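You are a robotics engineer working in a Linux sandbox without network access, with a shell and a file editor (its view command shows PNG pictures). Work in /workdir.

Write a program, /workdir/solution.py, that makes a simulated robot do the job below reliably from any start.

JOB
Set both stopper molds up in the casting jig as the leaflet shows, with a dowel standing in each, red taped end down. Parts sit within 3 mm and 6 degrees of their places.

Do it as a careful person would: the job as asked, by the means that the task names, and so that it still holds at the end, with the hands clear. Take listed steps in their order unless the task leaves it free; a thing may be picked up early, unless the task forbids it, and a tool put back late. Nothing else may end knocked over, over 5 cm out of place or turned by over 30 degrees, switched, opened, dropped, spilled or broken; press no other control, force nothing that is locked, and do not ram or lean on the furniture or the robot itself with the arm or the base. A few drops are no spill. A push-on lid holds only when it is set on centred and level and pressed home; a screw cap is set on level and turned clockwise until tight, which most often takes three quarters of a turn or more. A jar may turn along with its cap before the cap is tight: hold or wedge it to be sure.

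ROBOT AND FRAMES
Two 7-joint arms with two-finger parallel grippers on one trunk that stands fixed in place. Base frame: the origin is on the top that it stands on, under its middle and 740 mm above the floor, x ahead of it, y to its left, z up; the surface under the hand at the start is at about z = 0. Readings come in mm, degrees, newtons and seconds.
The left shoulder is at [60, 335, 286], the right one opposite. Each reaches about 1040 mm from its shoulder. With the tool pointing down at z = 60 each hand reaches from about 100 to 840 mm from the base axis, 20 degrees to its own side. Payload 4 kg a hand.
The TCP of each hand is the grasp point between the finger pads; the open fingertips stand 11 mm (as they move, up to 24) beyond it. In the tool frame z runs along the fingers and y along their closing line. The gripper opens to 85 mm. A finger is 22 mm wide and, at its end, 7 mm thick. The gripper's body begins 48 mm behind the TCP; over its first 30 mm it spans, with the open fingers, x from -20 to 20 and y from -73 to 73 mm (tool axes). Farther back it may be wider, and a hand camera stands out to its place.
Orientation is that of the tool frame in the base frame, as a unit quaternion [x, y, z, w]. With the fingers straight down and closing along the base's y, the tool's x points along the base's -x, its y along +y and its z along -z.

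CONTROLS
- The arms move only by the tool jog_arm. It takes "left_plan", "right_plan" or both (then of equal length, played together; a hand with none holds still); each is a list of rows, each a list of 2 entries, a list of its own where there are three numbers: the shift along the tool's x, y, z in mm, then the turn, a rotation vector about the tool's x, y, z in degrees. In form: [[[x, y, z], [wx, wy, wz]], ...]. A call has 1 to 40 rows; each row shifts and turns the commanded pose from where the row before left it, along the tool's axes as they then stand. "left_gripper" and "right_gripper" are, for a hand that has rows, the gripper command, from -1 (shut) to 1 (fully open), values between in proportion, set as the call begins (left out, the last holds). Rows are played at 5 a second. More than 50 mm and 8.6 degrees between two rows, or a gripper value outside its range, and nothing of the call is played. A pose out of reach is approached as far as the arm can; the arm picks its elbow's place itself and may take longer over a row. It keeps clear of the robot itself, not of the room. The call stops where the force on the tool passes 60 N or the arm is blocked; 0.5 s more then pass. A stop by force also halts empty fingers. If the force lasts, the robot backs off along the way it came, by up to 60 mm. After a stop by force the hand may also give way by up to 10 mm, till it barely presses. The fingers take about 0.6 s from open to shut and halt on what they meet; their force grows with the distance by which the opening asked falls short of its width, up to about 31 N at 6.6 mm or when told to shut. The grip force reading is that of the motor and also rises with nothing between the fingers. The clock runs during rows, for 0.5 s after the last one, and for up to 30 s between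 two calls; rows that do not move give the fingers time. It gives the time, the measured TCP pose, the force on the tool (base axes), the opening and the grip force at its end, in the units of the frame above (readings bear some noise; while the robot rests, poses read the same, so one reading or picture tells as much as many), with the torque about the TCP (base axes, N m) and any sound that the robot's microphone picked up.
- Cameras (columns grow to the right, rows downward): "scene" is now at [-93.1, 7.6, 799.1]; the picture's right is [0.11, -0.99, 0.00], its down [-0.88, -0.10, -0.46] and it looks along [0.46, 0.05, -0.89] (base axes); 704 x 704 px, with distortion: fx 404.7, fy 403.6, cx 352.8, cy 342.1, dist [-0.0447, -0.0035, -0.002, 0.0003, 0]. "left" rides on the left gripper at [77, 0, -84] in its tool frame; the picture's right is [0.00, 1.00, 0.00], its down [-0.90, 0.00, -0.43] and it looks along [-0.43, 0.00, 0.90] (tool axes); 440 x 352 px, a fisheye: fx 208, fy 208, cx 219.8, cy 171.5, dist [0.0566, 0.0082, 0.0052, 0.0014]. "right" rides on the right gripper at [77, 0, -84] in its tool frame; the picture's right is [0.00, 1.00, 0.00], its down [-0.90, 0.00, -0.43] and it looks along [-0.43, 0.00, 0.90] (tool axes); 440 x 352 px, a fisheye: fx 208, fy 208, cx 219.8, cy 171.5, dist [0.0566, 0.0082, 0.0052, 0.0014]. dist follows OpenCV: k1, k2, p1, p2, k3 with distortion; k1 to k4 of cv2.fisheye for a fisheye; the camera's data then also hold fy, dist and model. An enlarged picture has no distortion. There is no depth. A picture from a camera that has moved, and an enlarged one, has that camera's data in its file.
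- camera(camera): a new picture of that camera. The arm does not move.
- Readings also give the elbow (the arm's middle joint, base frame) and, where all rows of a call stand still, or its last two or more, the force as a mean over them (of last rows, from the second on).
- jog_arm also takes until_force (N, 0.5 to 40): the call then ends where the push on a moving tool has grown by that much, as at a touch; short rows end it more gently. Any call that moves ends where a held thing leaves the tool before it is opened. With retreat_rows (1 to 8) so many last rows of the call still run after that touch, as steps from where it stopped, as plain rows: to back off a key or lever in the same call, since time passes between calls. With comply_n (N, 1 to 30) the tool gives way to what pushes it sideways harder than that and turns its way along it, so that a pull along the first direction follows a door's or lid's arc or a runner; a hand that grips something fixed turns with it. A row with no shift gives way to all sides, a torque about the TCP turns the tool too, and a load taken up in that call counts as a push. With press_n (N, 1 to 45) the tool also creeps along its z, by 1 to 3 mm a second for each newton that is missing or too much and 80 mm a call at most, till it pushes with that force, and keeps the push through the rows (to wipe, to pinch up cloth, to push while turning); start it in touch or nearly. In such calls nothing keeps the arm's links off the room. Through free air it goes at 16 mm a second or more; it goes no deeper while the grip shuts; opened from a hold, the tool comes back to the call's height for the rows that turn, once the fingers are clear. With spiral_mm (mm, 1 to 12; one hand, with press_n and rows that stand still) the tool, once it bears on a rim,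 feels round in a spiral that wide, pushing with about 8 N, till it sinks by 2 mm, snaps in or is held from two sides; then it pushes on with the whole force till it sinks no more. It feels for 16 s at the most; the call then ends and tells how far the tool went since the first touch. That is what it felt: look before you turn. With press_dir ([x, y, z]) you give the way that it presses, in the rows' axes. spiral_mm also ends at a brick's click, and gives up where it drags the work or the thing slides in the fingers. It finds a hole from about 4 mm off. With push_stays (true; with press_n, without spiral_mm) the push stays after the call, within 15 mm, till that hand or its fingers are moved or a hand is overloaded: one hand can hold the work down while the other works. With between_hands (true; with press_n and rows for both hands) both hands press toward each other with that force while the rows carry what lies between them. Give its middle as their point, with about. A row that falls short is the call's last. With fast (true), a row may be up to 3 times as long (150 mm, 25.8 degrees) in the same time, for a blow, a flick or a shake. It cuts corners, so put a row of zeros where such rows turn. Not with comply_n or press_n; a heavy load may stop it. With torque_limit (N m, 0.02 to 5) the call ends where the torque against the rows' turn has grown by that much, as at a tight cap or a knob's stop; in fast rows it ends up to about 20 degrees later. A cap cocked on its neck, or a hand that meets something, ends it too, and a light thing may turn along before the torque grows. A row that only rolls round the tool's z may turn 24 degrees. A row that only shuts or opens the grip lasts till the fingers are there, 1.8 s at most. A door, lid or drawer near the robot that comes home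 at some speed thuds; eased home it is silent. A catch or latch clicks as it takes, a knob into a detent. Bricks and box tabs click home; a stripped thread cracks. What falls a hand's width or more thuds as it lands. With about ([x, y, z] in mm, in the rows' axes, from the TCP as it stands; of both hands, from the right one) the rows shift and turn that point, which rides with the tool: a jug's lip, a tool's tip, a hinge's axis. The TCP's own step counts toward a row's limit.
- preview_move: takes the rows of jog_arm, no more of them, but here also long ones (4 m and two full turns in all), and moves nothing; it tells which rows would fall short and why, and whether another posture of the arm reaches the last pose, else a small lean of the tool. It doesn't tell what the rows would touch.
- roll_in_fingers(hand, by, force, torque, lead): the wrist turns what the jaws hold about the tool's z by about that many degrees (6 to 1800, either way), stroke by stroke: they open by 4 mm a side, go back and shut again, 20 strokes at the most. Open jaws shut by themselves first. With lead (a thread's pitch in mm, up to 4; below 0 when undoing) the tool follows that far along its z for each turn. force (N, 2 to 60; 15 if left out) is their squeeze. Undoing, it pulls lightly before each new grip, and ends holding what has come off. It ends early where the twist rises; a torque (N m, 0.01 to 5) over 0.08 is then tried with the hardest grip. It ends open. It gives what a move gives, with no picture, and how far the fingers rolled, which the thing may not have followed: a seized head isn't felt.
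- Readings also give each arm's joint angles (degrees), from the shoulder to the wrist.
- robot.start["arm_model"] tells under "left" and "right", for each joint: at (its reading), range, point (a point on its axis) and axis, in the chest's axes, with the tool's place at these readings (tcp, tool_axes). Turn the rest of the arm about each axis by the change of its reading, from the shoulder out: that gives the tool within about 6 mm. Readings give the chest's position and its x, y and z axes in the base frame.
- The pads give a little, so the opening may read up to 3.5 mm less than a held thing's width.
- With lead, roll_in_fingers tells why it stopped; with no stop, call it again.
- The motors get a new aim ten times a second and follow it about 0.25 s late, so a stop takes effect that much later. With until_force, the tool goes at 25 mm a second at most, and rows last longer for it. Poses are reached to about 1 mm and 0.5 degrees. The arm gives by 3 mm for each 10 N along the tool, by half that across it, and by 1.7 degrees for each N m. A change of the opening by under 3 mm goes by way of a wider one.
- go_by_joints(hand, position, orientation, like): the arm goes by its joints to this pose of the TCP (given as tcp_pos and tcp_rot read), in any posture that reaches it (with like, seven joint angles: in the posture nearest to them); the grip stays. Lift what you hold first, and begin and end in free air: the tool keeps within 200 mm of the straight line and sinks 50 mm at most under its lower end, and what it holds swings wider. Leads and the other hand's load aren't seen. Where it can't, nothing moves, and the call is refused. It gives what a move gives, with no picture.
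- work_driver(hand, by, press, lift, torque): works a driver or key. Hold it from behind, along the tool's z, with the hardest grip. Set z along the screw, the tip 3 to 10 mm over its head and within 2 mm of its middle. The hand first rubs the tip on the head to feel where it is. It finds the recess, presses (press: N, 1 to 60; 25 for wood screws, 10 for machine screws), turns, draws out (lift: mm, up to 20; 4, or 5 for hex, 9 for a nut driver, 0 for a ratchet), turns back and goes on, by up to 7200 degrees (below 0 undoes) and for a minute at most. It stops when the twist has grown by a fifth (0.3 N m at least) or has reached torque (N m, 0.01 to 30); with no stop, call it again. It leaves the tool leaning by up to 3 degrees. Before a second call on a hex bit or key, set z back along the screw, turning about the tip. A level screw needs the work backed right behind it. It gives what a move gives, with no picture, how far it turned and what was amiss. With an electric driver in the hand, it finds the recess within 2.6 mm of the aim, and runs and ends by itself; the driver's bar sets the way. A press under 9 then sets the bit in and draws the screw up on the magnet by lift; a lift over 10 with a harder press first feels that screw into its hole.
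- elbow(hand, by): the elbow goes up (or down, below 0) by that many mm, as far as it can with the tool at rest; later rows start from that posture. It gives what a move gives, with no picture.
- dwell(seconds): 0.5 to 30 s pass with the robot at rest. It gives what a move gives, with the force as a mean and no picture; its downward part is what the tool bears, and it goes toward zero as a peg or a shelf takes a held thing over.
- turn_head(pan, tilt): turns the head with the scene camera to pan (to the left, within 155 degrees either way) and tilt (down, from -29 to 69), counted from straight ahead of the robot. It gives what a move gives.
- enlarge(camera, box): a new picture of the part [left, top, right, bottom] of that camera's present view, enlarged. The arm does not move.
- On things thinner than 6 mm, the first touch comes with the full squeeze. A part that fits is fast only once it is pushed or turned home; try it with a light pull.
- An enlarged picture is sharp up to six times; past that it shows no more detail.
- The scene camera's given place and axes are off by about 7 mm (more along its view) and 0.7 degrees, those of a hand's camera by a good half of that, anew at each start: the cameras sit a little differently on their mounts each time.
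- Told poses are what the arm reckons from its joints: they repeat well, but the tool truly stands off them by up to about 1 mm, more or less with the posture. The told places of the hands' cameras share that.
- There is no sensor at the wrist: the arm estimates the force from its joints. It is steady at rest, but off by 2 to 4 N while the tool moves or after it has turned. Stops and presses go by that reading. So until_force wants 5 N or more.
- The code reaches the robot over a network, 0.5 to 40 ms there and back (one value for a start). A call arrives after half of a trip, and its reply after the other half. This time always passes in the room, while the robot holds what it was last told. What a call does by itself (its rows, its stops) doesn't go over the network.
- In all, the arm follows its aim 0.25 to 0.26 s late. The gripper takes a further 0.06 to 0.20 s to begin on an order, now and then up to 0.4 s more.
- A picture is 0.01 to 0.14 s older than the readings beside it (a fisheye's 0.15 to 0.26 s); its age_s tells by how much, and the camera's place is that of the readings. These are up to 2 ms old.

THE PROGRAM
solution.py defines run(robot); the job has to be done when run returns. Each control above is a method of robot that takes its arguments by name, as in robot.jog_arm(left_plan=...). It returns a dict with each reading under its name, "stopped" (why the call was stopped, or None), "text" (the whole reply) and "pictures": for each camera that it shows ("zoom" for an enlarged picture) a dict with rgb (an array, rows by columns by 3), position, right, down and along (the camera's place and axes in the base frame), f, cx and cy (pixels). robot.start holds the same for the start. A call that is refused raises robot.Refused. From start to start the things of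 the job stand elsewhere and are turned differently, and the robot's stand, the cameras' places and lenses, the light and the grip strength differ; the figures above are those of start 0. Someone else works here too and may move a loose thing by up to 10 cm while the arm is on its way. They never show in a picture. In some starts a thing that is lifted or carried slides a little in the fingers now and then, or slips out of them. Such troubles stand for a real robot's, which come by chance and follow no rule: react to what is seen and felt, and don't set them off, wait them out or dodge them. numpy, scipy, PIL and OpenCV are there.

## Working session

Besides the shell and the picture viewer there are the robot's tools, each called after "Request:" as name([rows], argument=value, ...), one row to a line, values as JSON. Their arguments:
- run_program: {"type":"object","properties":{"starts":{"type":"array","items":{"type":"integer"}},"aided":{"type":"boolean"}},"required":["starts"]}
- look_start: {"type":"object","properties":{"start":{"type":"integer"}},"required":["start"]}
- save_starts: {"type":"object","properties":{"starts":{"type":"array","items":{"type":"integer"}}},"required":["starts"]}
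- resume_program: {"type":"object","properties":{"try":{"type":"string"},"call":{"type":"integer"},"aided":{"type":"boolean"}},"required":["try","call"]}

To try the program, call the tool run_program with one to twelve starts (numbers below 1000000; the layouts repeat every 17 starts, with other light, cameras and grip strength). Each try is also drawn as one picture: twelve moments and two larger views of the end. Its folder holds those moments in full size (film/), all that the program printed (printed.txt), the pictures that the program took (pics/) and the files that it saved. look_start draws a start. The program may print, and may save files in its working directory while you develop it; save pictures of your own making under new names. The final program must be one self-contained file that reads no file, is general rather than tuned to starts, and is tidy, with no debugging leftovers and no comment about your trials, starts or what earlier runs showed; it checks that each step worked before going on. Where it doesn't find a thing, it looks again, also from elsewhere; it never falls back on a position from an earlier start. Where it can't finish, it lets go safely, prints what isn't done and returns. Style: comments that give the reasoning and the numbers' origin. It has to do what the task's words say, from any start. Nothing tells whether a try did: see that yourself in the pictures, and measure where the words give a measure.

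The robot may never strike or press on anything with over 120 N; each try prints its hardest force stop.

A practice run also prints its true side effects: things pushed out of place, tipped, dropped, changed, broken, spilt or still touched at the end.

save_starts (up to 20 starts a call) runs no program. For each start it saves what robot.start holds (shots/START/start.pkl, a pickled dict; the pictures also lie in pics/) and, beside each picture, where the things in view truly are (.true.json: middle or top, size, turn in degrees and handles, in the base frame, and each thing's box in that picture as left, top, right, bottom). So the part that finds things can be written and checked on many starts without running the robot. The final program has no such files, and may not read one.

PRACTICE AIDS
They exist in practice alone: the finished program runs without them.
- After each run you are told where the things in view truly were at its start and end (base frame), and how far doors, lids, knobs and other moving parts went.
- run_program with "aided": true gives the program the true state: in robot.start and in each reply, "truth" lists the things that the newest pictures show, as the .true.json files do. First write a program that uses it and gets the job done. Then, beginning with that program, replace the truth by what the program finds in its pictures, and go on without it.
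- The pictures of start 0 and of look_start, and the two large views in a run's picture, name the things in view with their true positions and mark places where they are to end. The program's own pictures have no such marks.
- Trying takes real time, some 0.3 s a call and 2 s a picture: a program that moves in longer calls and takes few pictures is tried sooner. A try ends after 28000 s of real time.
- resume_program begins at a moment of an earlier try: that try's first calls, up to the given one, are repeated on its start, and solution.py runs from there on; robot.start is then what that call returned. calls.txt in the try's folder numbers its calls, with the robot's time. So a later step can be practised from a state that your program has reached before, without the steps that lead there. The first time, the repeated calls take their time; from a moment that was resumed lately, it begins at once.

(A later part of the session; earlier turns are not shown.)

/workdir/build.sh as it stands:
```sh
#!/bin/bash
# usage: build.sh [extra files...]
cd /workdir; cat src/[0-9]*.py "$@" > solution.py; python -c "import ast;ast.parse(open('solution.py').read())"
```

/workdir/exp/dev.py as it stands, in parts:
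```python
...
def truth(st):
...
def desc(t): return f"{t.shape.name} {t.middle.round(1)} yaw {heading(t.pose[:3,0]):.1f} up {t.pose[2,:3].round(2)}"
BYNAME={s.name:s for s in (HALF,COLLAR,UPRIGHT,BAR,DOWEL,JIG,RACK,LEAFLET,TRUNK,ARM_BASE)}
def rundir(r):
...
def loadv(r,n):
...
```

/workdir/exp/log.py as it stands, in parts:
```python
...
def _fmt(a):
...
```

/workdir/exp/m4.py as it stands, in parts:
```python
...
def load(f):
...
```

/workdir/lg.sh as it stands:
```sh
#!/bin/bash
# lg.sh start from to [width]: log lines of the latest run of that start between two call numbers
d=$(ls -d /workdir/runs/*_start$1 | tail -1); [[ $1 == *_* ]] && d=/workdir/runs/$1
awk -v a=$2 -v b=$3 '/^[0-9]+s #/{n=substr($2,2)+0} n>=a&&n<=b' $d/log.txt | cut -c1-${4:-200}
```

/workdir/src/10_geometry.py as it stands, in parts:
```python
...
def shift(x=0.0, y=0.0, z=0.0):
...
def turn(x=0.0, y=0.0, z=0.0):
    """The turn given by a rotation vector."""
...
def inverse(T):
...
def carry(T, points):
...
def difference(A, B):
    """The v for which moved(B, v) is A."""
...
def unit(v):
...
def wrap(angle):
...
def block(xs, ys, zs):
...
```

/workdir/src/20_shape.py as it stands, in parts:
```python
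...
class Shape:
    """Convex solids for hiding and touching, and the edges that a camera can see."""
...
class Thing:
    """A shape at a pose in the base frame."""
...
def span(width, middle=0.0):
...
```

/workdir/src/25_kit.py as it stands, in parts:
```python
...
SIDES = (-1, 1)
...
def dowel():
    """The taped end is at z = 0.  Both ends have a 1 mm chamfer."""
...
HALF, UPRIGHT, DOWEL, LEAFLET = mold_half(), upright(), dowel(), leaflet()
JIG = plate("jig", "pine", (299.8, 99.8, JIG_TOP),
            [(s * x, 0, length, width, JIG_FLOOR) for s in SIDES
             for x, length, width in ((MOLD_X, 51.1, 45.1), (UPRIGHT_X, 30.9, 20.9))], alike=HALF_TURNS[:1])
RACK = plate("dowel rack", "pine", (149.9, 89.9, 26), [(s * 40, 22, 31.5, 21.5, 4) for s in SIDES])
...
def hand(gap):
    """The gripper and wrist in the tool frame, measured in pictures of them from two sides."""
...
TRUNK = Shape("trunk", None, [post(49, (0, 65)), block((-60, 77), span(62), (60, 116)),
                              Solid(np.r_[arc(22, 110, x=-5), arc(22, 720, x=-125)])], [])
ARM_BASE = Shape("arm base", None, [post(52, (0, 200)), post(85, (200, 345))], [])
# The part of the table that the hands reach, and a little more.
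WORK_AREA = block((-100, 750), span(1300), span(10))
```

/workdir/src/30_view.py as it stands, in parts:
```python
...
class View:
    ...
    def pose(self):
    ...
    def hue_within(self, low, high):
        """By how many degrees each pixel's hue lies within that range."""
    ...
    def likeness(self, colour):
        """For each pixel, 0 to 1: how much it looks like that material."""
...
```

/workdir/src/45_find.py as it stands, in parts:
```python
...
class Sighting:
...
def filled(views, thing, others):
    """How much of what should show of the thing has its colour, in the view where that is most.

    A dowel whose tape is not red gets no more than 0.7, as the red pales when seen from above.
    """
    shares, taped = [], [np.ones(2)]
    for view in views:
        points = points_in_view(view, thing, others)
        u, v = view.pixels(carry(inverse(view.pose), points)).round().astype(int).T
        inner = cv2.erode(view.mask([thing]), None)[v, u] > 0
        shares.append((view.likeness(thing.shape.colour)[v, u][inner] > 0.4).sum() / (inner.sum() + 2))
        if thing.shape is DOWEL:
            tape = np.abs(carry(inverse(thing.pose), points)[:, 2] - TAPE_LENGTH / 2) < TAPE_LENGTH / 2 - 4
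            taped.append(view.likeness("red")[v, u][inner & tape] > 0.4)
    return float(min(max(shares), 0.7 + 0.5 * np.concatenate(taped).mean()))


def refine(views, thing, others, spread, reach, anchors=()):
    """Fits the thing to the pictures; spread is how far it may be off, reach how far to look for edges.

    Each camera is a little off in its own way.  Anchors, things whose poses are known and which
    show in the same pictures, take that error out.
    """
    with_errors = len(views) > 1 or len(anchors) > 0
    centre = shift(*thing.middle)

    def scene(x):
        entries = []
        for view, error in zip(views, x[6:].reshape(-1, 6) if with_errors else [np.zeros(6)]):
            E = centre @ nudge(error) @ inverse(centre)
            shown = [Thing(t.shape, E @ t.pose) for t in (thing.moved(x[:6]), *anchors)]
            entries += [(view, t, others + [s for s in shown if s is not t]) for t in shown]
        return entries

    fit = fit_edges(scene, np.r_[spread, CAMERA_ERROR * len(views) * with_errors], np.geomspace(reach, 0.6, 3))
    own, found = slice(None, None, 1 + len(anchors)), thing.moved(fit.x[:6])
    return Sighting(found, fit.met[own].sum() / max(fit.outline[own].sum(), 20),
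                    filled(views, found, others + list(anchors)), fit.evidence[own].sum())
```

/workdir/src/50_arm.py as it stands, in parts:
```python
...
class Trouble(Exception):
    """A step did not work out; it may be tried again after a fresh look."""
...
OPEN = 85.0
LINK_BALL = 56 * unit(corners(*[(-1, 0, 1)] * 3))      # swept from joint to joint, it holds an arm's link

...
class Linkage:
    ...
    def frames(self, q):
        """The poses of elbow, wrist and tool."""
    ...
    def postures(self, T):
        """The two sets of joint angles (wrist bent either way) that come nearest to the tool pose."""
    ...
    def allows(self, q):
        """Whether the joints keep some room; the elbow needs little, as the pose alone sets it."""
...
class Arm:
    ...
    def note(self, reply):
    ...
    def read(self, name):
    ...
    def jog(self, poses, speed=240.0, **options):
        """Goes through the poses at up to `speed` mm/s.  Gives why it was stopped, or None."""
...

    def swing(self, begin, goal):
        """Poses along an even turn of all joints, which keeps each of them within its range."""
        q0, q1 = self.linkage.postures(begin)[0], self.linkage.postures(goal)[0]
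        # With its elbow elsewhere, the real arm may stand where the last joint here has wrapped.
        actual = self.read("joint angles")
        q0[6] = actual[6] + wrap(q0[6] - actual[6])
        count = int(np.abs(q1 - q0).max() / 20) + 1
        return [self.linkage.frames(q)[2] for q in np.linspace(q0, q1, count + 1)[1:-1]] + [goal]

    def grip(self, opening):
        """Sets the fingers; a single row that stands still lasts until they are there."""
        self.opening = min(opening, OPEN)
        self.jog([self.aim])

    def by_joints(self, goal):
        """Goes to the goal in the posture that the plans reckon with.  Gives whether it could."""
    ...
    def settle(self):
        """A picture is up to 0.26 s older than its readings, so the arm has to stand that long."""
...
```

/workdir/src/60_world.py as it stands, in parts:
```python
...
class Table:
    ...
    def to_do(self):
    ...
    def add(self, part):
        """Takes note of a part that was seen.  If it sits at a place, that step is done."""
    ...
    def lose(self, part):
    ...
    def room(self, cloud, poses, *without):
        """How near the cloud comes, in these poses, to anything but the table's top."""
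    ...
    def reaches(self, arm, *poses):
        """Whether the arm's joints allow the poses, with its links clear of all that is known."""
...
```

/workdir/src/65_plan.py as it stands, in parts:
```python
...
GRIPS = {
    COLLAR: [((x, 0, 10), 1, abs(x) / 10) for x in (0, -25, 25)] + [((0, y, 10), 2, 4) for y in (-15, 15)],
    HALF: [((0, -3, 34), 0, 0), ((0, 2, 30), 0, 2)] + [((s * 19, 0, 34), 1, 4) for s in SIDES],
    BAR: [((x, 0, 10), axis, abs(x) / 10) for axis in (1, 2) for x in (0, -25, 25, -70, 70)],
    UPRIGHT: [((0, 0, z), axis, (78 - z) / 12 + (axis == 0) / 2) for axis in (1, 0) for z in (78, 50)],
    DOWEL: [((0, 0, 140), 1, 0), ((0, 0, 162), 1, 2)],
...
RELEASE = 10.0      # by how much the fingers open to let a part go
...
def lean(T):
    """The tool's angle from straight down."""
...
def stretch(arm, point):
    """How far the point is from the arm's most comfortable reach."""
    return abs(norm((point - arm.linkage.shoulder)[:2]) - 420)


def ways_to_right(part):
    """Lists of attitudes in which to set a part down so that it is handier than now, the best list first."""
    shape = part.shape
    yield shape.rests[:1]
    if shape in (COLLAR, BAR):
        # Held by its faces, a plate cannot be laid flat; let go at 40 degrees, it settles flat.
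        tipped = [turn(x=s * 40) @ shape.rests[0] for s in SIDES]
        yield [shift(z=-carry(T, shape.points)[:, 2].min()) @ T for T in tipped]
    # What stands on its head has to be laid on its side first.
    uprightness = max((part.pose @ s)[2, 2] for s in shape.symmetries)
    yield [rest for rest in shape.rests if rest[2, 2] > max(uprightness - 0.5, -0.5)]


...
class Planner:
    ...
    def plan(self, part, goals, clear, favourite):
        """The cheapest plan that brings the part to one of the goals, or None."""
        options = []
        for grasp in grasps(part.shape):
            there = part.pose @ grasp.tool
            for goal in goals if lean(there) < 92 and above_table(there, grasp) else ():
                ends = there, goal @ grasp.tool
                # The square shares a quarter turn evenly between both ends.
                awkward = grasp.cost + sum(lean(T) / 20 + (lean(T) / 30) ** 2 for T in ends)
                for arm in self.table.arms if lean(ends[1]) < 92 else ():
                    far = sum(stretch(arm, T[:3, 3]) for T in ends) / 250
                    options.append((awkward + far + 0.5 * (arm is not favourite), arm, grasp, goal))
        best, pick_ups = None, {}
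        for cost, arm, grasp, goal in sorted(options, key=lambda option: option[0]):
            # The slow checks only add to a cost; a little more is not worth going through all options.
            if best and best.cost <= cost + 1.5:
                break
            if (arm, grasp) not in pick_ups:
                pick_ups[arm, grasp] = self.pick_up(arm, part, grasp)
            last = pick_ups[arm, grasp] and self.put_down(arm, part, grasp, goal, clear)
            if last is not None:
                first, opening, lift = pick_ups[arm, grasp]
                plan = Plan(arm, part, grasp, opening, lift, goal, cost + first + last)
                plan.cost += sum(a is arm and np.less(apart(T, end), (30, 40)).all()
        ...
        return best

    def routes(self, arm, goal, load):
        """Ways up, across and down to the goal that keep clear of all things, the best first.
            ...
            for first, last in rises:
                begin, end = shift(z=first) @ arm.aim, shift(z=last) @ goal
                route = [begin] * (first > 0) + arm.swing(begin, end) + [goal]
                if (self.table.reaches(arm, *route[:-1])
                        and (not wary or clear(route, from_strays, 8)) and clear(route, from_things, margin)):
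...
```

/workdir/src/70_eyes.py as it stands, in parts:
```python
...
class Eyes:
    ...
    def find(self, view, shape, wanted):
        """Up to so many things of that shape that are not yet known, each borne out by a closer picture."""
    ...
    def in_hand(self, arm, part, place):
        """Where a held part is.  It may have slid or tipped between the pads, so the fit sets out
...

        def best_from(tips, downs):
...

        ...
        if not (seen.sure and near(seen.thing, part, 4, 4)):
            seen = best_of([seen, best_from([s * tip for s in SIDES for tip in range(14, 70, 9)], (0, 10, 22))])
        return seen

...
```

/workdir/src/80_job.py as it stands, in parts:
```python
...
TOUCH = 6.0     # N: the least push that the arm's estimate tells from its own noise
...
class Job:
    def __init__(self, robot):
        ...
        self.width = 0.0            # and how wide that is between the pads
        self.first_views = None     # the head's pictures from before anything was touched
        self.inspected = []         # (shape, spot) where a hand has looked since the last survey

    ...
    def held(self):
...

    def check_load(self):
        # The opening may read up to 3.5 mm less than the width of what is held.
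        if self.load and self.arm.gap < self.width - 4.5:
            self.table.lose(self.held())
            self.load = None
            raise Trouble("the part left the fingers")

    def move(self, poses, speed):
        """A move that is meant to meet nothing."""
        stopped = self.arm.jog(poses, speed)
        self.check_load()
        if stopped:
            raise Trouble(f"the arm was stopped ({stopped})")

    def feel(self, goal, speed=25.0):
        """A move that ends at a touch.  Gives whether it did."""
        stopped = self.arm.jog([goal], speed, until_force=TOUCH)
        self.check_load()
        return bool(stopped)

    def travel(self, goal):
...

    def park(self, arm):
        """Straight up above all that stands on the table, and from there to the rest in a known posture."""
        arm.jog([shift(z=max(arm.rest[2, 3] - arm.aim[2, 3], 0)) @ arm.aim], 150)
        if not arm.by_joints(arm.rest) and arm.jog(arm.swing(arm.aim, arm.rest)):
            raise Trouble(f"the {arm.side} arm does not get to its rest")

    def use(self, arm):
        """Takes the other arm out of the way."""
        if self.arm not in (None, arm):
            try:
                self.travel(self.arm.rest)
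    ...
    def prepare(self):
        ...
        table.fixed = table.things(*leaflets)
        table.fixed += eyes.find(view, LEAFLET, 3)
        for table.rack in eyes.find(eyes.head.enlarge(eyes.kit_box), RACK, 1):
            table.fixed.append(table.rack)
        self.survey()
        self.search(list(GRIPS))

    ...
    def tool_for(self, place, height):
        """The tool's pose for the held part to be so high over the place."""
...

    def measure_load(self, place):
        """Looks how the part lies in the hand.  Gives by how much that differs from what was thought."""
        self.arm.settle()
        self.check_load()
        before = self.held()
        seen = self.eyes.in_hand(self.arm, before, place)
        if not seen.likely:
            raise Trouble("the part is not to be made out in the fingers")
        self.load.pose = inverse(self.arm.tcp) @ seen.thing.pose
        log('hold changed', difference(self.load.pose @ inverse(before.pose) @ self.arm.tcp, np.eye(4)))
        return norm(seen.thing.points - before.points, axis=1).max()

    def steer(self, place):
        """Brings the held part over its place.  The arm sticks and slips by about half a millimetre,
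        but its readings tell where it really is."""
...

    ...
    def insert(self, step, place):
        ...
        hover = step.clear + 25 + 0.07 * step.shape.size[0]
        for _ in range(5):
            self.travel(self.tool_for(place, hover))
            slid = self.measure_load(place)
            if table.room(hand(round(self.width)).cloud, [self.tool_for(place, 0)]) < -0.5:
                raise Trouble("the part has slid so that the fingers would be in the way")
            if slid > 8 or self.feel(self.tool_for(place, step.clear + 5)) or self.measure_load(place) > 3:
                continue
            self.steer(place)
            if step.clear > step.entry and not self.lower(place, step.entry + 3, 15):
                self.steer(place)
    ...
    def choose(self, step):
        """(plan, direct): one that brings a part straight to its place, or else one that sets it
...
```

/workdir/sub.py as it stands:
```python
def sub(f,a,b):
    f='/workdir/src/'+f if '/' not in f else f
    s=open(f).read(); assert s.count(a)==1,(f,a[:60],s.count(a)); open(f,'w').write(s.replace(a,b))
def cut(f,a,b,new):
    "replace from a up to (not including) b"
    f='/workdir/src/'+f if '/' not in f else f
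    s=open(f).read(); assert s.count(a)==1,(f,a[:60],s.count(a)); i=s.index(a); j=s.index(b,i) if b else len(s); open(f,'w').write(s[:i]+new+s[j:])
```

View /workdir/runs/022_start5/film.png

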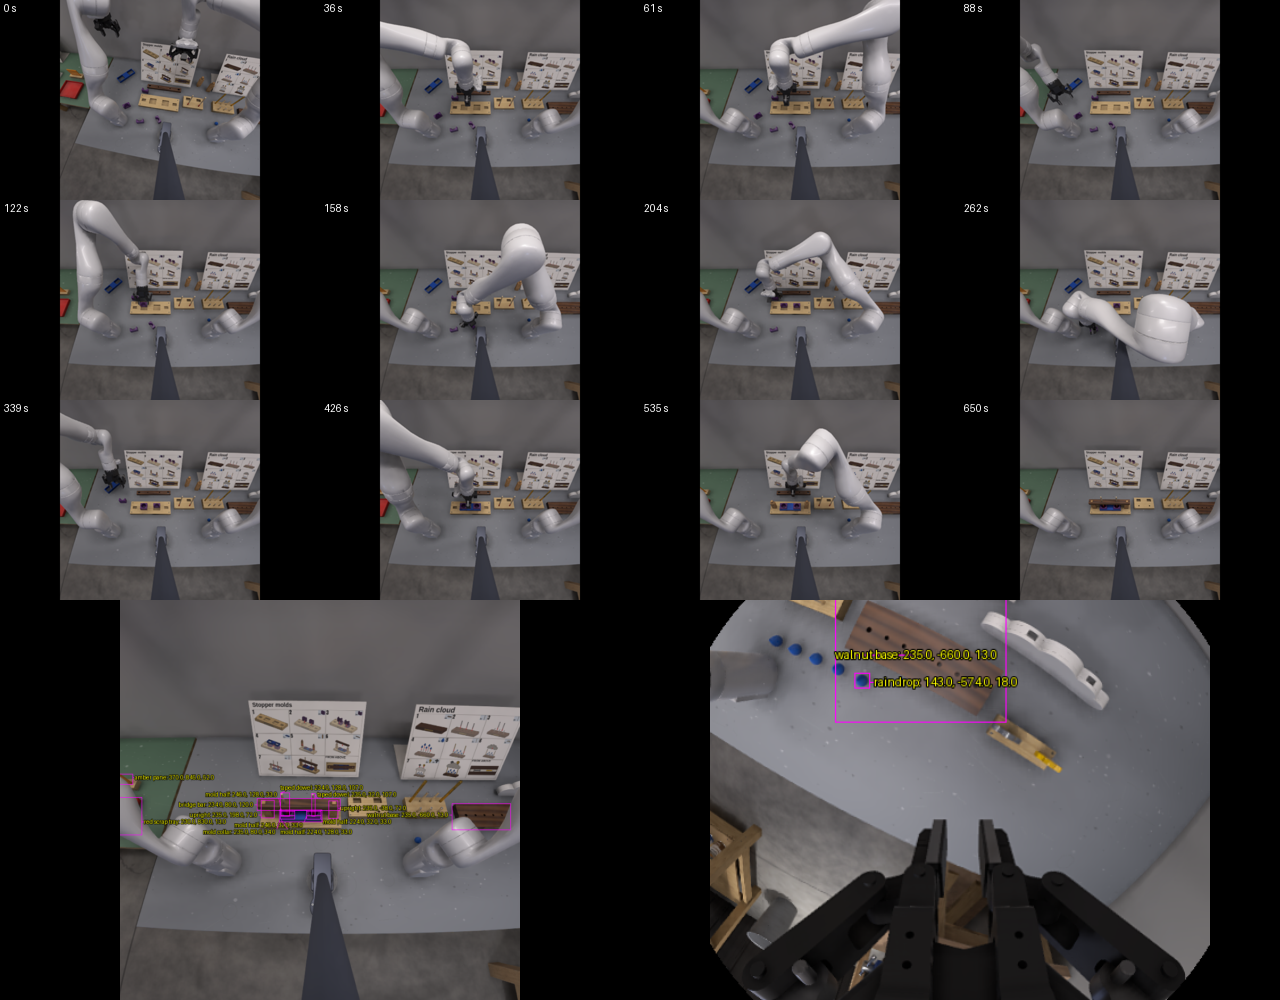

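```bash
cd /workdir && for s in 10 11; do grep -B3 "! attempt" runs/022_start$s/log.txt | grep -v "! attempt\|^--" | cut -c1-220; echo; done; python - <<'E'
import pickle,json
for s in range(17):
    d=pickle.load(open(f'/workdir/shots/{s}/start.pkl','rb'))
    th=json.load(open(f'/workdir/shots/{s}/pics/000_scene.true.json'))['things']
    dx=[t['centre'][0] for t in th if 'dowel' in t['name']]
    print(s,[round(x) for x in d['left_tcp_pos']],[round(x) for x in d['right_tcp_pos']],dx[:1],[t['centre'][0] for t in th if 'leaflet' in t['name']],end=' | ')
E
```

```text
145s #102 > travel T([150.0 790.0 380.0] cam -30 lean 0)
153s #104 > travel T([214.0 355.4 146.9] cam -43 lean 0)
153s #104 ! travel Trouble('there is no clear way for the arm')
153s #104 choose -> [Plan(right <mold half [211.8 358.1 23.1] yaw 47.3 up [0 0 1]> tcp [214.0 356.0 41.9] lean 0/0 cam -43/0 w 50 gc 0.0 open 70 cost 4.6) True] (0.6)
153s #104 > travel T([214.0 355.4 146.9] cam -43 lean 0)
153s #104 ! travel Trouble('there is no clear way for the arm')
552s #384 look_at -> <dowel [349.8 -315.8 89.6] yaw -89.6 up [-0 0 1]> q0.97 f0.96 e100 (0.1)
556s #386 > travel T([334.2 -68.7 306.3] cam 90 lean 0)
560s #391 in_hand -> <dowel [334.0 -63.1 246.0] yaw -90.2 up [-0 -0.02 1]> q0.46 f0.99 e33 (4.7)

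261s #186 > travel T([150.0 790.0 380.0] cam -30 lean 0)
270s #188 > travel T([188.5 315.5 93.8] cam -84 lean 15)
270s #188 ! travel Trouble('there is no clear way for the arm')
270s #188 choose -> [Plan(right <collar [186.2 338.0 9.71] yaw 96.4 up [0 -0 1]> tcp [186.6 333.6 26.2] lean 15/15 cam -84/-90 w 54 gc 1.0 open 74 cost 10.5) True] (1.2)
270s #188 > travel T([188.5 315.5 93.8] cam -84 lean 15)
270s #188 ! travel Trouble('there is no clear way for the arm')
516s #354   confirm <dowel [351.3 -215.2 88.3] yaw -90.0 up [0 -0 1]> <dowel [350.5 -215.1 88.1] yaw -89.8 up [-0.01 -0 1]> q0.97 f0.79 e21
518s #357 look_at -> <dowel [350.3 -215.4 89.6] yaw -89.9 up [-0 0 1]> q0.98 f0.87 e102 (0.1)
523s #360 look_at -> <dowel [350.5 -215.4 89.6] yaw -89.8 up [-0 -0 -1]> q0.97 f0.98 e100 (0.1)

0 [436, 146, 261] [497, -220, 291] [350.0] [604.0] | 1 [444, 120, 330] [463, -284, 278] [300.0] [567.0] | 2 [426, 174, 308] [425, -176, 326] [350.0] [608.0] | 3 [425, 178, 326] [501, -211, 260] [350.0] [581.0] | 4 [477, 259, 256] [432, -157, 336] [350.0] [616.0] | 5 [507, 438, 348] [375, -25, 333] [250.0] [516.0] | 6 [431, 158, 278] [410, -208, 339] [350.0] [603.0] | 7 [430, 162, 287] [440, -135, 259] [350.0] [620.0] | 8 [428, 170, 282] [490, -237, 285] [300.0] [519.0] | 9 [539, 321, 266] [446, -110, 298] [300.0] [569.0] | 10 [492, 232, 264] [443, -123, 254] [350.0] [608.0] | 11 [397, 463, 316] [376, 28, 278] [350.0] [607.0] | 12 [477, 260, 274] [440, -134, 267] [300.0] [554.0] | 13 [415, 198, 286] [362, -103, 346] [350.0] [603.0] | 14 [455, 431, 351] [376, -18, 269] [300.0] [575.0] | 15 [448, 102, 315] [421, -343, 271] [350.0] [551.0] | 16 [469, 275, 293] [428, -170, 323] [350.0] [607.0] | 
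```

```bash
cd /workdir && python exp/show.py 400 4 10:390 390r 391 391r 11:357 357r 360 360r
```

```text
(no output)
```

View /tmp/a.png

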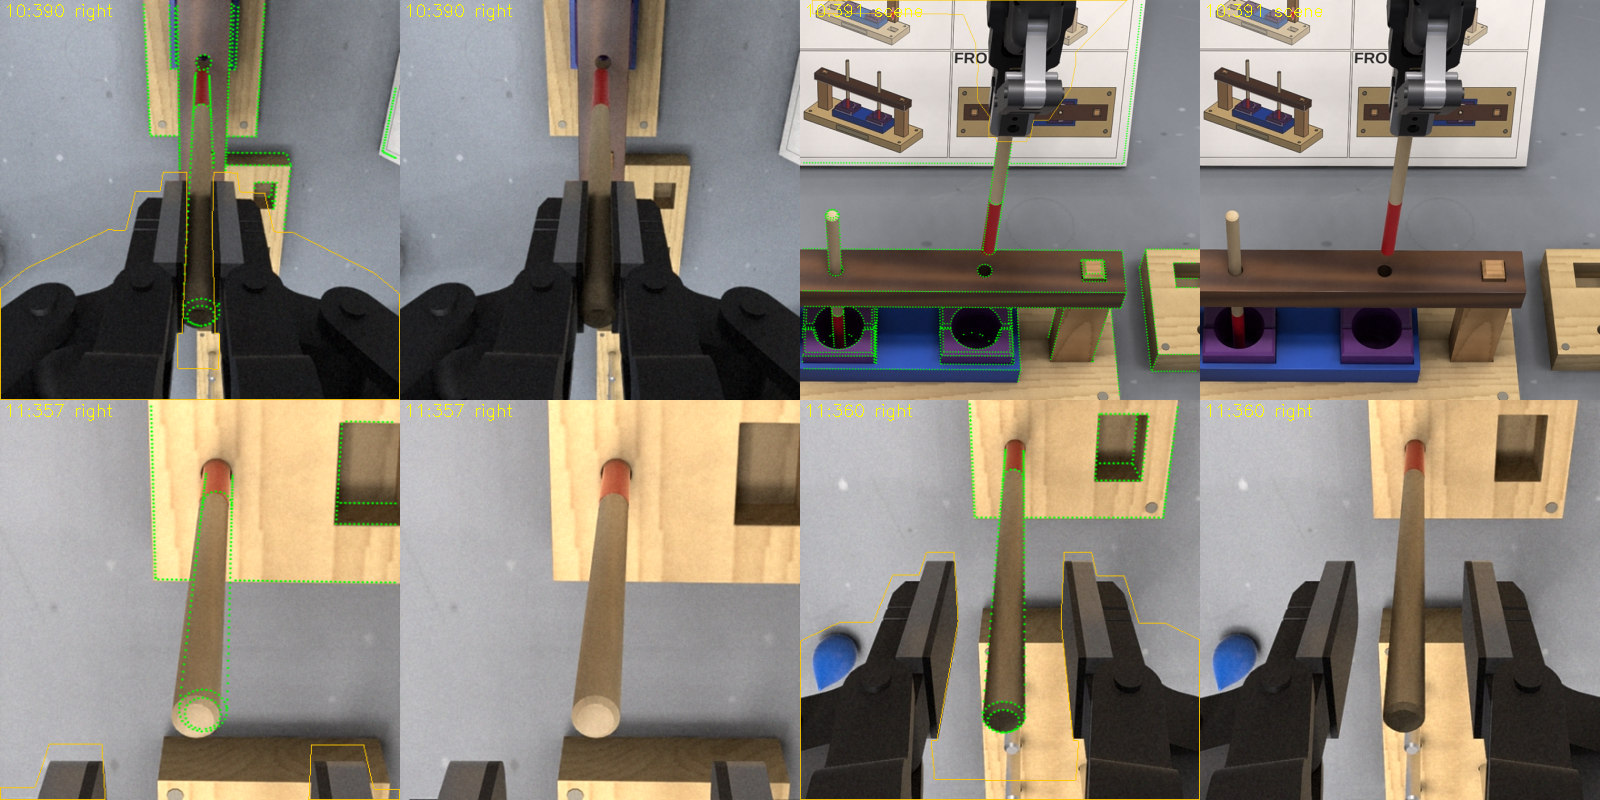

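```bash
cd /workdir && ./lg.sh 10 391 470 210 | grep -v "confirm\|candidate" | head -40; cat exp/m6.py | head -50
```

```text
560s #391 in_hand -> <dowel [334.0 -63.1 246.0] yaw -90.2 up [-0 -0.02 1]> q0.46 f0.99 e33 (4.7)
560s #391 ! attempt Trouble('the part is not to be made out in the fingers')
560s #391 > put_aside
560s #391 > set_down T([449.9 -59.9 0.01] cam -90 lean 180)
560s #391 > travel T([449.6 -60.6 190.7] cam 90 lean 0)
569s #396 in_hand -> <dowel [448.2 -60.9 124.7] yaw -90.3 up [-0.01 0 1]> q1.00 f0.99 e139 (1.6)
569s #396 hold changed [-0.28 -0.83 -0.11 -0.15 0.52 0.17]
574s #398 lowered -15 True [-0.71 -0.15 -0.7 -0.11 0.07 0.17] [16 35.0 -29.0 93.0 20.0 57.0 38.0]
577s #400 > survey
577s #400 > travel T([150.0 -790.0 380.0] cam 30 lean 0)
585s #414 > attempt right dowel
585s #414 choose -> [Plan(right <dowel [449.9 -60.1 85.2] yaw -90.3 up [-0 -0 1]> tcp [450.0 -60.1 151.2] lean 0/0 cam 90/90 w 8 gc 0.0 open 28 cost 1.9) True] (1.2)
585s #414 > travel T([450.2 -60.2 291.2] cam 90 lean 0)
597s #421 look_at -> <dowel [450.6 -60.2 85.7] yaw -90.4 up [-0 0 1]> q1.00 f0.84 e113 (0.1)
602s #424 look_at -> <dowel [450.2 -60.6 85.5] yaw -90.5 up [-0 0 1]> q1.00 f0.95 e117 (0.1)
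605s #426 > travel T([334.7 -66.9 306.1] cam 90 lean 0)
609s #431 in_hand -> <dowel [334.9 -68.5 239.5] yaw -90.2 up [-0 -0 1]> q0.88 f0.99 e123 (1.5)
609s #431 hold changed [0.32 0.82 -0.03 0.26 -0.06 0.18]
613s #435 in_hand -> <dowel [334.6 -68.3 218.9] yaw -90.2 up [-0 0.01 1]> q0.88 f0.99 e120 (1.7)
613s #435 hold changed [0.01 -0.17 0.1 -0.07 -0.01 0.07]
618s #440 steered 5 [-0.25 -0.07 -111.9 -0.19 0.31 0.25]
625s #441 lowered -4 True [-0.85 -0.57 -0.62 -0.19 0.31 0.25] [19 22.0 -33.0 110.0 16 51.0 31.0]
629s #446 in place? <dowel [335.0 -68.2 107.8] yaw -90.1 up [-0 -0 1]> q0.98 f0.98 e97 [0.83 0.26]
629s #446 > survey
629s #446 > travel T([150.0 -790.0 380.0] cam 30 lean 0)
636s #460 end 116.3
__name__='x';exec(open('/workdir/exp/m4.py').read())
JIG=plate('jig','pine',(299.8,99.8,23.8),[(s*118,0,31,21,10) for s in(-1,1)]+[(s*48,0,51.1,45.1,10) for s in(-1,1)])
Z=[z for z in S if z['tag']=='jig' and z['cam']!='scene']
T0=shift(335,-20,0)@turn(z=-90)
for off in(-.5,0,.5):
  groups={}
  for z in Z:
    v=View(z,cams[z['cam']]);v.centre=v.centre+off;groups.setdefault((z['cam'],tuple(z['q'])),[]).append((v,z))
  obs=[];sp=[]
  for k,g in groups.items():
    f=fit_edges(lambda x:[(v,JIG,inverse(v.pose)@moved(T0,x),[]) for v,_ in g],[6,6,6,1,1,1],(15,4,1.2,.6));W=moved(T0,f.x)
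    for v,_ in g:
        def sc(x):
            return [(v,JIG,turn(x[0],x[1])@inverse(v.pose)@W,[])]
        sp.append(np.radians(fit_edges(sc,[.3,.3],(1,.6)).x)*v.f)
    v,z=g[-1];obs.append((k[0],v.told,z['tcp'],inverse(v.pose)@W,len(g)))
  print('pixel offset',off,'spread',np.std(sp,0))
  if off: continue
  for mode in('cam','tcp'):
    def res(x,show=False):
        r=[]
        for c,C,Tt,M,n in obs:
            if mode=='tcp': C=pose(Tt[:3,3]+C[:3,:3]@np.array([0,-33.2,-109.2]),C[:3,:3])
            d=difference(C@nudge(x[6:12] if c=='left' else x[12:])@M@shift(z=24),moved(T0,x[:6]*[1,1,0,0,0,1])@shift(z=24))
            if show: print(c,int(heading(-Tt[:3,0])),n,d)
            r.append(d*[1,1,1,3,3,3]*(1 if n>1 else .05))
        return np.r_[np.concatenate(r),x*.01]
    r=least_squares(res,np.zeros(18)+.1);print(mode,r.x);res(r.x,True)
```

```bash
cd /workdir && cat > e_tmp.py <<'E'
from sub import *
# sightings
sub('45_find.py','''            taped.append(view.likeness("red")[v, u][inner & tape] > 0.4)
''','''            # Next to wood the tape turns orange, but stays 10 degrees redder than the dowel.
            taped.append(view.hue_within(-40, 25)[v, u][inner & tape] > 0)
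''')
sub('45_find.py','''    return Sighting(found, fit.met[own].sum() / max(fit.outline[own].sum(), 20),
                    filled(views, found, others + list(anchors)), fit.evidence[own].sum())
''','''    # A near view has no more say than any other that shows a fair piece of the outline.
    say = 40 / np.maximum(fit.outline[own], 40)
    return Sighting(found, say @ fit.met[own] / max(say @ fit.outline[own], 20),
                    filled(views, found, others + list(anchors)), fit.evidence[own].sum())
''')
sub('45_find.py','''    A dowel whose tape is not red gets no more than 0.7, as the red pales when seen from above.
''','''    A dowel that shows no red where its tape should be gets no more than 0.7.
''')
sub('70_eyes.py','''best_from([s * tip for s in SIDES for tip in range(14, 70, 9)], (0, 10, 22))''','''best_from(range(-63, 64, 9), (0, 11, 22, 33, 44))''')
# wall
sub('25_kit.py','''# The part of the table that''','''WALL = Shape("wall", None, [block(span(3000), (0, 500), (-100, 1200))], [])
# The part of the table that''')
sub('80_job.py','''        table.fixed += eyes.find(view, LEAFLET, 3)
''','''        table.fixed += eyes.find(view, LEAFLET, 3)
        # The room's wall may begin right behind the leaflets' props; 380 mm leave room for these.
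        depth = max(carry(inverse(table.jig.pose), thing.points)[:, 1].max() for thing in table.fixed)
        table.fixed.append(Thing(WALL, table.jig.pose @ shift(y=max(depth, 380))))
''')
sub('65_plan.py','''                route = [begin] * (first > 0) + arm.swing(begin, end) + [goal]
''','''                route = [begin] * (first > 0) + arm.swing(begin, end) + [goal]
''')
cut('50_arm.py','    def swing','    def grip','''    def swing(self, begin, goal):
        """Poses along an even turn of all joints, which keeps each of them within its range.

        The arc is cut off where it would lead farther ahead than needed, toward the room's wall.
        """
        q0, q1 = self.linkage.postures(begin)[0], self.linkage.postures(goal)[0]
        # With its elbow elsewhere, the real arm may stand where the last joint here has wrapped.
        actual = self.read("joint angles")
        q0[6] = actual[6] + wrap(q0[6] - actual[6])
        count = int(np.abs(q1 - q0).max() / 20) + 1
        poses = [self.linkage.frames(q)[2] for q in np.linspace(q0, q1, count + 1)[1:-1]]
        farthest = max(begin[0, 3], goal[0, 3], self.linkage.shoulder[0] + EASY_REACH)
        return [shift(x=min(farthest - T[0, 3], 0)) @ T for T in poses] + [goal]

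''')
sub('50_arm.py','''LINK_BALL =''','''EASY_REACH = 400.0      # so far from its base an arm is neither stretched nor folded up, at any height
LINK_BALL =''')
sub('65_plan.py','''[:2]) - 420)''','''[:2]) - EASY_REACH)''')
cut('80_job.py','    def check_load','    def feel','''    def check_load(self):
        # The opening may read up to 3.5 mm less than the width of what is held: 4.5 for a dowel.
        if self.load and self.arm.gap < 3.5:
            self.let_go()
            raise Trouble("the part left the fingers")

    def let_go(self):
        self.table.lose(self.held())
        self.load = None
        self.arm.grip(self.width + RELEASE)

    def move(self, poses, speed):
        """A move that is meant to meet nothing."""
        stopped = self.arm.jog(poses, speed)
        self.check_load()
        if stopped:
            raise Trouble(f"the arm was stopped ({stopped})")

''')
sub('80_job.py','''        self.table.lose(self.held())
        self.load = None
        self.arm.grip(self.width + RELEASE)
        self.move(''','''        self.let_go()
        self.move(''')
cut('80_job.py','    def park','    def use','''    def park(self, arm):
        """Up above all that stands on the table, in from the wall, and to the rest in a known posture."""
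        height = max(arm.rest[2, 3], arm.aim[2, 3])
        arm.jog([shift(z=height - arm.aim[2, 3]) @ arm.aim], 150)
        out = (arm.aim[:3, 3] - arm.linkage.shoulder)[:2]
        arm.jog([shift(*unit(out) * EASY_REACH - out, height - arm.aim[2, 3]) @ arm.aim], 150)
        if not arm.by_joints(arm.rest) and arm.jog(arm.swing(arm.aim, arm.rest)):
            raise Trouble(f"the {arm.side} arm does not get to its rest")

''')
cut('80_job.py','    def measure_load','    def steer','''    def measure_load(self, place):
        """Looks how the part lies in the hand.  Gives by how much that differs from what was thought,
        or None if it is not to be made out."""
        self.arm.settle()
        self.check_load()
        before = self.held()
        seen = self.eyes.in_hand(self.arm, before, place)
        if not seen.likely:
            return None
        self.load.pose = inverse(self.arm.tcp) @ seen.thing.pose
        log('hold changed', difference(self.load.pose @ inverse(before.pose) @ self.arm.tcp, np.eye(4)))
        return norm(seen.thing.points - before.points, axis=1).max()

''')
cut('80_job.py','        for _ in range(5):\n            self.travel','            self.steer(place)\n            if step.clear','''        # Later tries begin a little aside, where the part shows against another background.
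        for aside in (0, 0, -20, 20, 0):
            self.travel(shift(*aside * table.jig.pose[:2, 1]) @ self.tool_for(place, hover))
            slid = self.measure_load(place)
            if table.room(hand(round(self.width)).cloud, [self.tool_for(place, 0)]) < -0.5:
                raise Trouble("the part has slid so that the fingers would be in the way")
            if slid is None or slid > 8 or self.feel(self.tool_for(place, step.clear + 5)):
                continue
            if (self.measure_load(place) or 0) > 3:
                continue
''')
sub('80_job.py','''        try:
            self.measure_load(place)
        except Trouble:
            if not self.load:
                raise
''','''        self.measure_load(place)
''')
E
python e_tmp.py; rm e_tmp.py; ./build.sh exp/log.py; sed -i 's/TRUNK,ARM_BASE)}/TRUNK,ARM_BASE,WALL)}/' exp/dev.py
cat > exp/sim.py <<'E'
# offline Job from a saved view
exec(open('/workdir/exp/dev.py').read())
exec(open('/workdir/exp/log.py').read().split('_LOG =')[0]+'def _fmt'+open('/workdir/exp/log.py').read().split('def _fmt')[1].split('def log')[0])
def log(*a): print(*map(_fmt,a))
class Fake:
    class Refused(Exception): pass
    def __init__(s,st): s.start=pickle.load(open(f'/workdir/shots/{st%17}/start.pkl','rb'))
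def set_arm(a,T,gap=85):
    q=a.linkage.postures(T)[0];r=dict(a.reply);s=a.side
    r.update({s+'_tcp_pos':T[:3,3],s+'_tcp_rot':Rotation.from_matrix(T[:3,:3]).as_quat(),s+'_finger_gap':gap,s+'_joint angles':q,s+'_elbow':a.linkage.frames(q)[0][:3,3]})
    a.note(r);a.aim=a.tcp;a.opening=gap
def job_of(st,things):
    job=Job(Fake(st));t=job.table
    t.jig=[x for x in things if x.shape is JIG][0];t.rack=next((x for x in things if x.shape is RACK),None)
    t.fixed+=[x for x in things if x.shape not in GRIPS and x.shape is not TRUNK]
    if not any(x.shape is WALL for x in t.fixed):
        t.fixed.append(Thing(WALL,t.jig.pose@shift(y=max(380,*[carry(inverse(t.jig.pose),x.points)[:,1].max() for x in t.fixed]))))
    for x in things:
        if x.shape in GRIPS: t.add(x)
    for a in job.arms: set_arm(a,a.rest)
    return job
def job_at(r,n):
    v=loadv(r,n);return job_of(int(rundir(r).split('start')[-1]),v.things)
def job_true(st):
    th=json.load(open(f'/workdir/shots/{st%17}/pics/000_scene.true.json'))['things']
    L=[Thing(LEAFLET,shift(*t['centre'][:2])@turn(z=t['yaw'])@shift(y=-75)) for t in th if t['name']=='leaflet']
    T=truth(st);j=T[-2].pose
    return job_of(st,T+L+[Thing(LEAFLET,shift(j[0,3]+185,j[1,3]-632)@turn(z=-90))])
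E
cat > exp/t_plan.py <<'E'
# dry run of plans and routes on all layouts
exec(open('/workdir/exp/sim.py').read())
for st in map(int,sys.argv[1:]):
    job=job_true(st);t=job.table;P=job.planner;out=[];t0=time.time();cur=None
    def go(a,T,load=None):
        r=next(P.routes(a,T,load),None)
        if r is None: out.append(f'\n   NOWAY {a.side} {_fmt(a.aim)}->{_fmt(T)}\n')
        set_arm(a,T,a.gap)
    n=0
    while t.to_do() and n<20:
        n+=1;step=t.to_do()[0];c=job.choose(step)
        if not c: out.append('NONE');break
        p,direct=c;a=p.arm
        if job.arm not in(None,a): go(job.arm,job.arm.rest)
        job.arm=a;set_arm(a,a.aim,p.opening);G,E=p.ends
        looks=[G@shift(z=-b) for b in(140,105) if t.reaches(a,G@shift(z=-b)) and t.room(hand(p.opening).cloud,[G@shift(z=-b)],p.part)>5]
        go(a,(looks+[G@shift(z=-70)])[0])
        t.loose.remove(p.part);set_arm(a,shift(*p.lift)@G,p.grasp.width);load=Thing(p.part.shape,inverse(p.grasp.tool))
        go(a,shift(z=step.clear+25+.07*step.shape.size[0] if direct else 40)@E,load)
        t.add(Thing(p.part.shape,p.goal));set_arm(a,E@shift(z=-70),p.grasp.width+10)
        out.append(f"{a.side[0]}{'' if direct else '*'}{p.cost:.0f}"+(f"(w{p.grasp.width:.0f} {lean(G):.0f}/{lean(E):.0f})" if p.cost>4.5 else ''))
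    print(st,*out,f'{time.time()-t0:.0f}s',flush=True)
E
(python exp/t_plan.py 0 1 2 3 4 5 6 7 8 > /tmp/p1 & python exp/t_plan.py 9 10 11 12 13 14 15 16 > /tmp/p2; wait); cat /tmp/p1 /tmp/p2
```

```text
0 l4 r2 r2 l2 l1 l1 r4 r0 r1 r1 10s
1 r3 l2 l2 l3 l1 l0 r1 r0 r1 r1 8s
2 r4 l4 l1 l2 l2 l1 r4 r3 r1 r1 13s
3 l5(w50 15/15) l3 l1 r3 l2 l1 r1 r0 r1 r1 8s
4 l4 r2 r1 l2 l1 l1 l2 l1 l1 r1 9s
5 l8(w50 30/30) r5(w22 0/0) r3 r*5(w22 0/0) 
   NOWAY left T([150.0 790.0 380.0] cam -30 lean 0)->T([290.0 -343.0 111.8] cam -90 lean 0)
 l3 l1 r1 r0 r1 r1 r1 25s
6 r4 r3 r2 r2 l2 l1 r1 r0 r1 r1 8s
7 l2 r2 l2 r2 l2 l1 r1 l1 l1 r1 8s
8 r8(w22 15/15) r6(w50 15/15) l2 l4 l4 l1 l11(w20 30/30) l0 l1 r1 16s
9 r8(w22 15/15) l1 l2 r2 r2 r1 r1 l1 l1 l1 11s
10 l4 r3 r2 r2 l2 l0 r1 r2 r1 r1 9s
11 l2 l2 l1 l1 r10(w54 15/15) l1 l1 l0 l1 l1 11s
12 r4 r1 r2 l2 l1 l1 l2 l8(w32 0/0) l1 l1 8s
13 r3 r2 l2 r3 l2 l0 r1 r2 r1 r1 8s
14 r4 l1 l2 l2 l5(w54 15/15) l1 l1 l3 l1 l1 8s
15 r8(w22 15/15) r7(w50 15/15) r2 l6(w50 15/15) l2 r1 r3 l2 r1 r1 21s
16 r8(w50 30/30) r2 r2 r2 l7(w54 0/0) l0 r1 r3 r1 r1 13s
```

```bash
cd /workdir && cat > e_tmp.py <<'E'
from sub import *
sub('65_plan.py','''                begin, end = shift(z=first) @ arm.aim, shift(z=last) @ goal
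''','''                begin, end = raised(arm, arm.aim, first), raised(arm, goal, last)
''')
sub('65_plan.py','''def ways_to_right''','''def raised(arm, T, rise):
    """The pose so much higher: straight up if the arm reaches there, else at a slant toward its base."""
    inward = unit((arm.linkage.shoulder - T[:3, 3])[:2])
    poses = [shift(*slant * rise * inward, rise) @ T for slant in (0, 0.4, 0.8)]
    return next((P for P in poses if arm.linkage.allows(arm.linkage.postures(P)[0])), poses[0])


def ways_to_right''')
sub('65_plan.py','''far = sum(stretch(arm, T[:3, 3]) for T in ends) / 250''','''far = sum((stretch(arm, T[:3, 3]) / 200) ** 2 for T in ends)''')
sub('80_job.py','''        stopped = self.arm.jog(poses, speed)
        self.check_load()
        if stopped:
''','''        stopped = self.arm.jog(poses, speed, **self.guard)
        self.check_load()
        if stopped:
            if "force" in stopped:
                # Something stands about that the cameras missed: from now on all moves end at a light push.
                self.guard = {"until_force": 2.5 * TOUCH}
''')
sub('80_job.py','''        self.first_views = None ''','''        self.guard = {}             # options for moves through free air
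        self.first_views = None ''')
E
python e_tmp.py; rm e_tmp.py; ./build.sh exp/log.py; python exp/t_plan.py 5 11
```

```text
5 l9(w50 30/30) r5(w22 0/0) r3 r*5(w22 0/0) l4 l1 r1 r0 r0 r1 r1 24s
11 l2 l2 l1 l1 r11(w54 15/15) l1 l0 l0 l1 r1 11s
```

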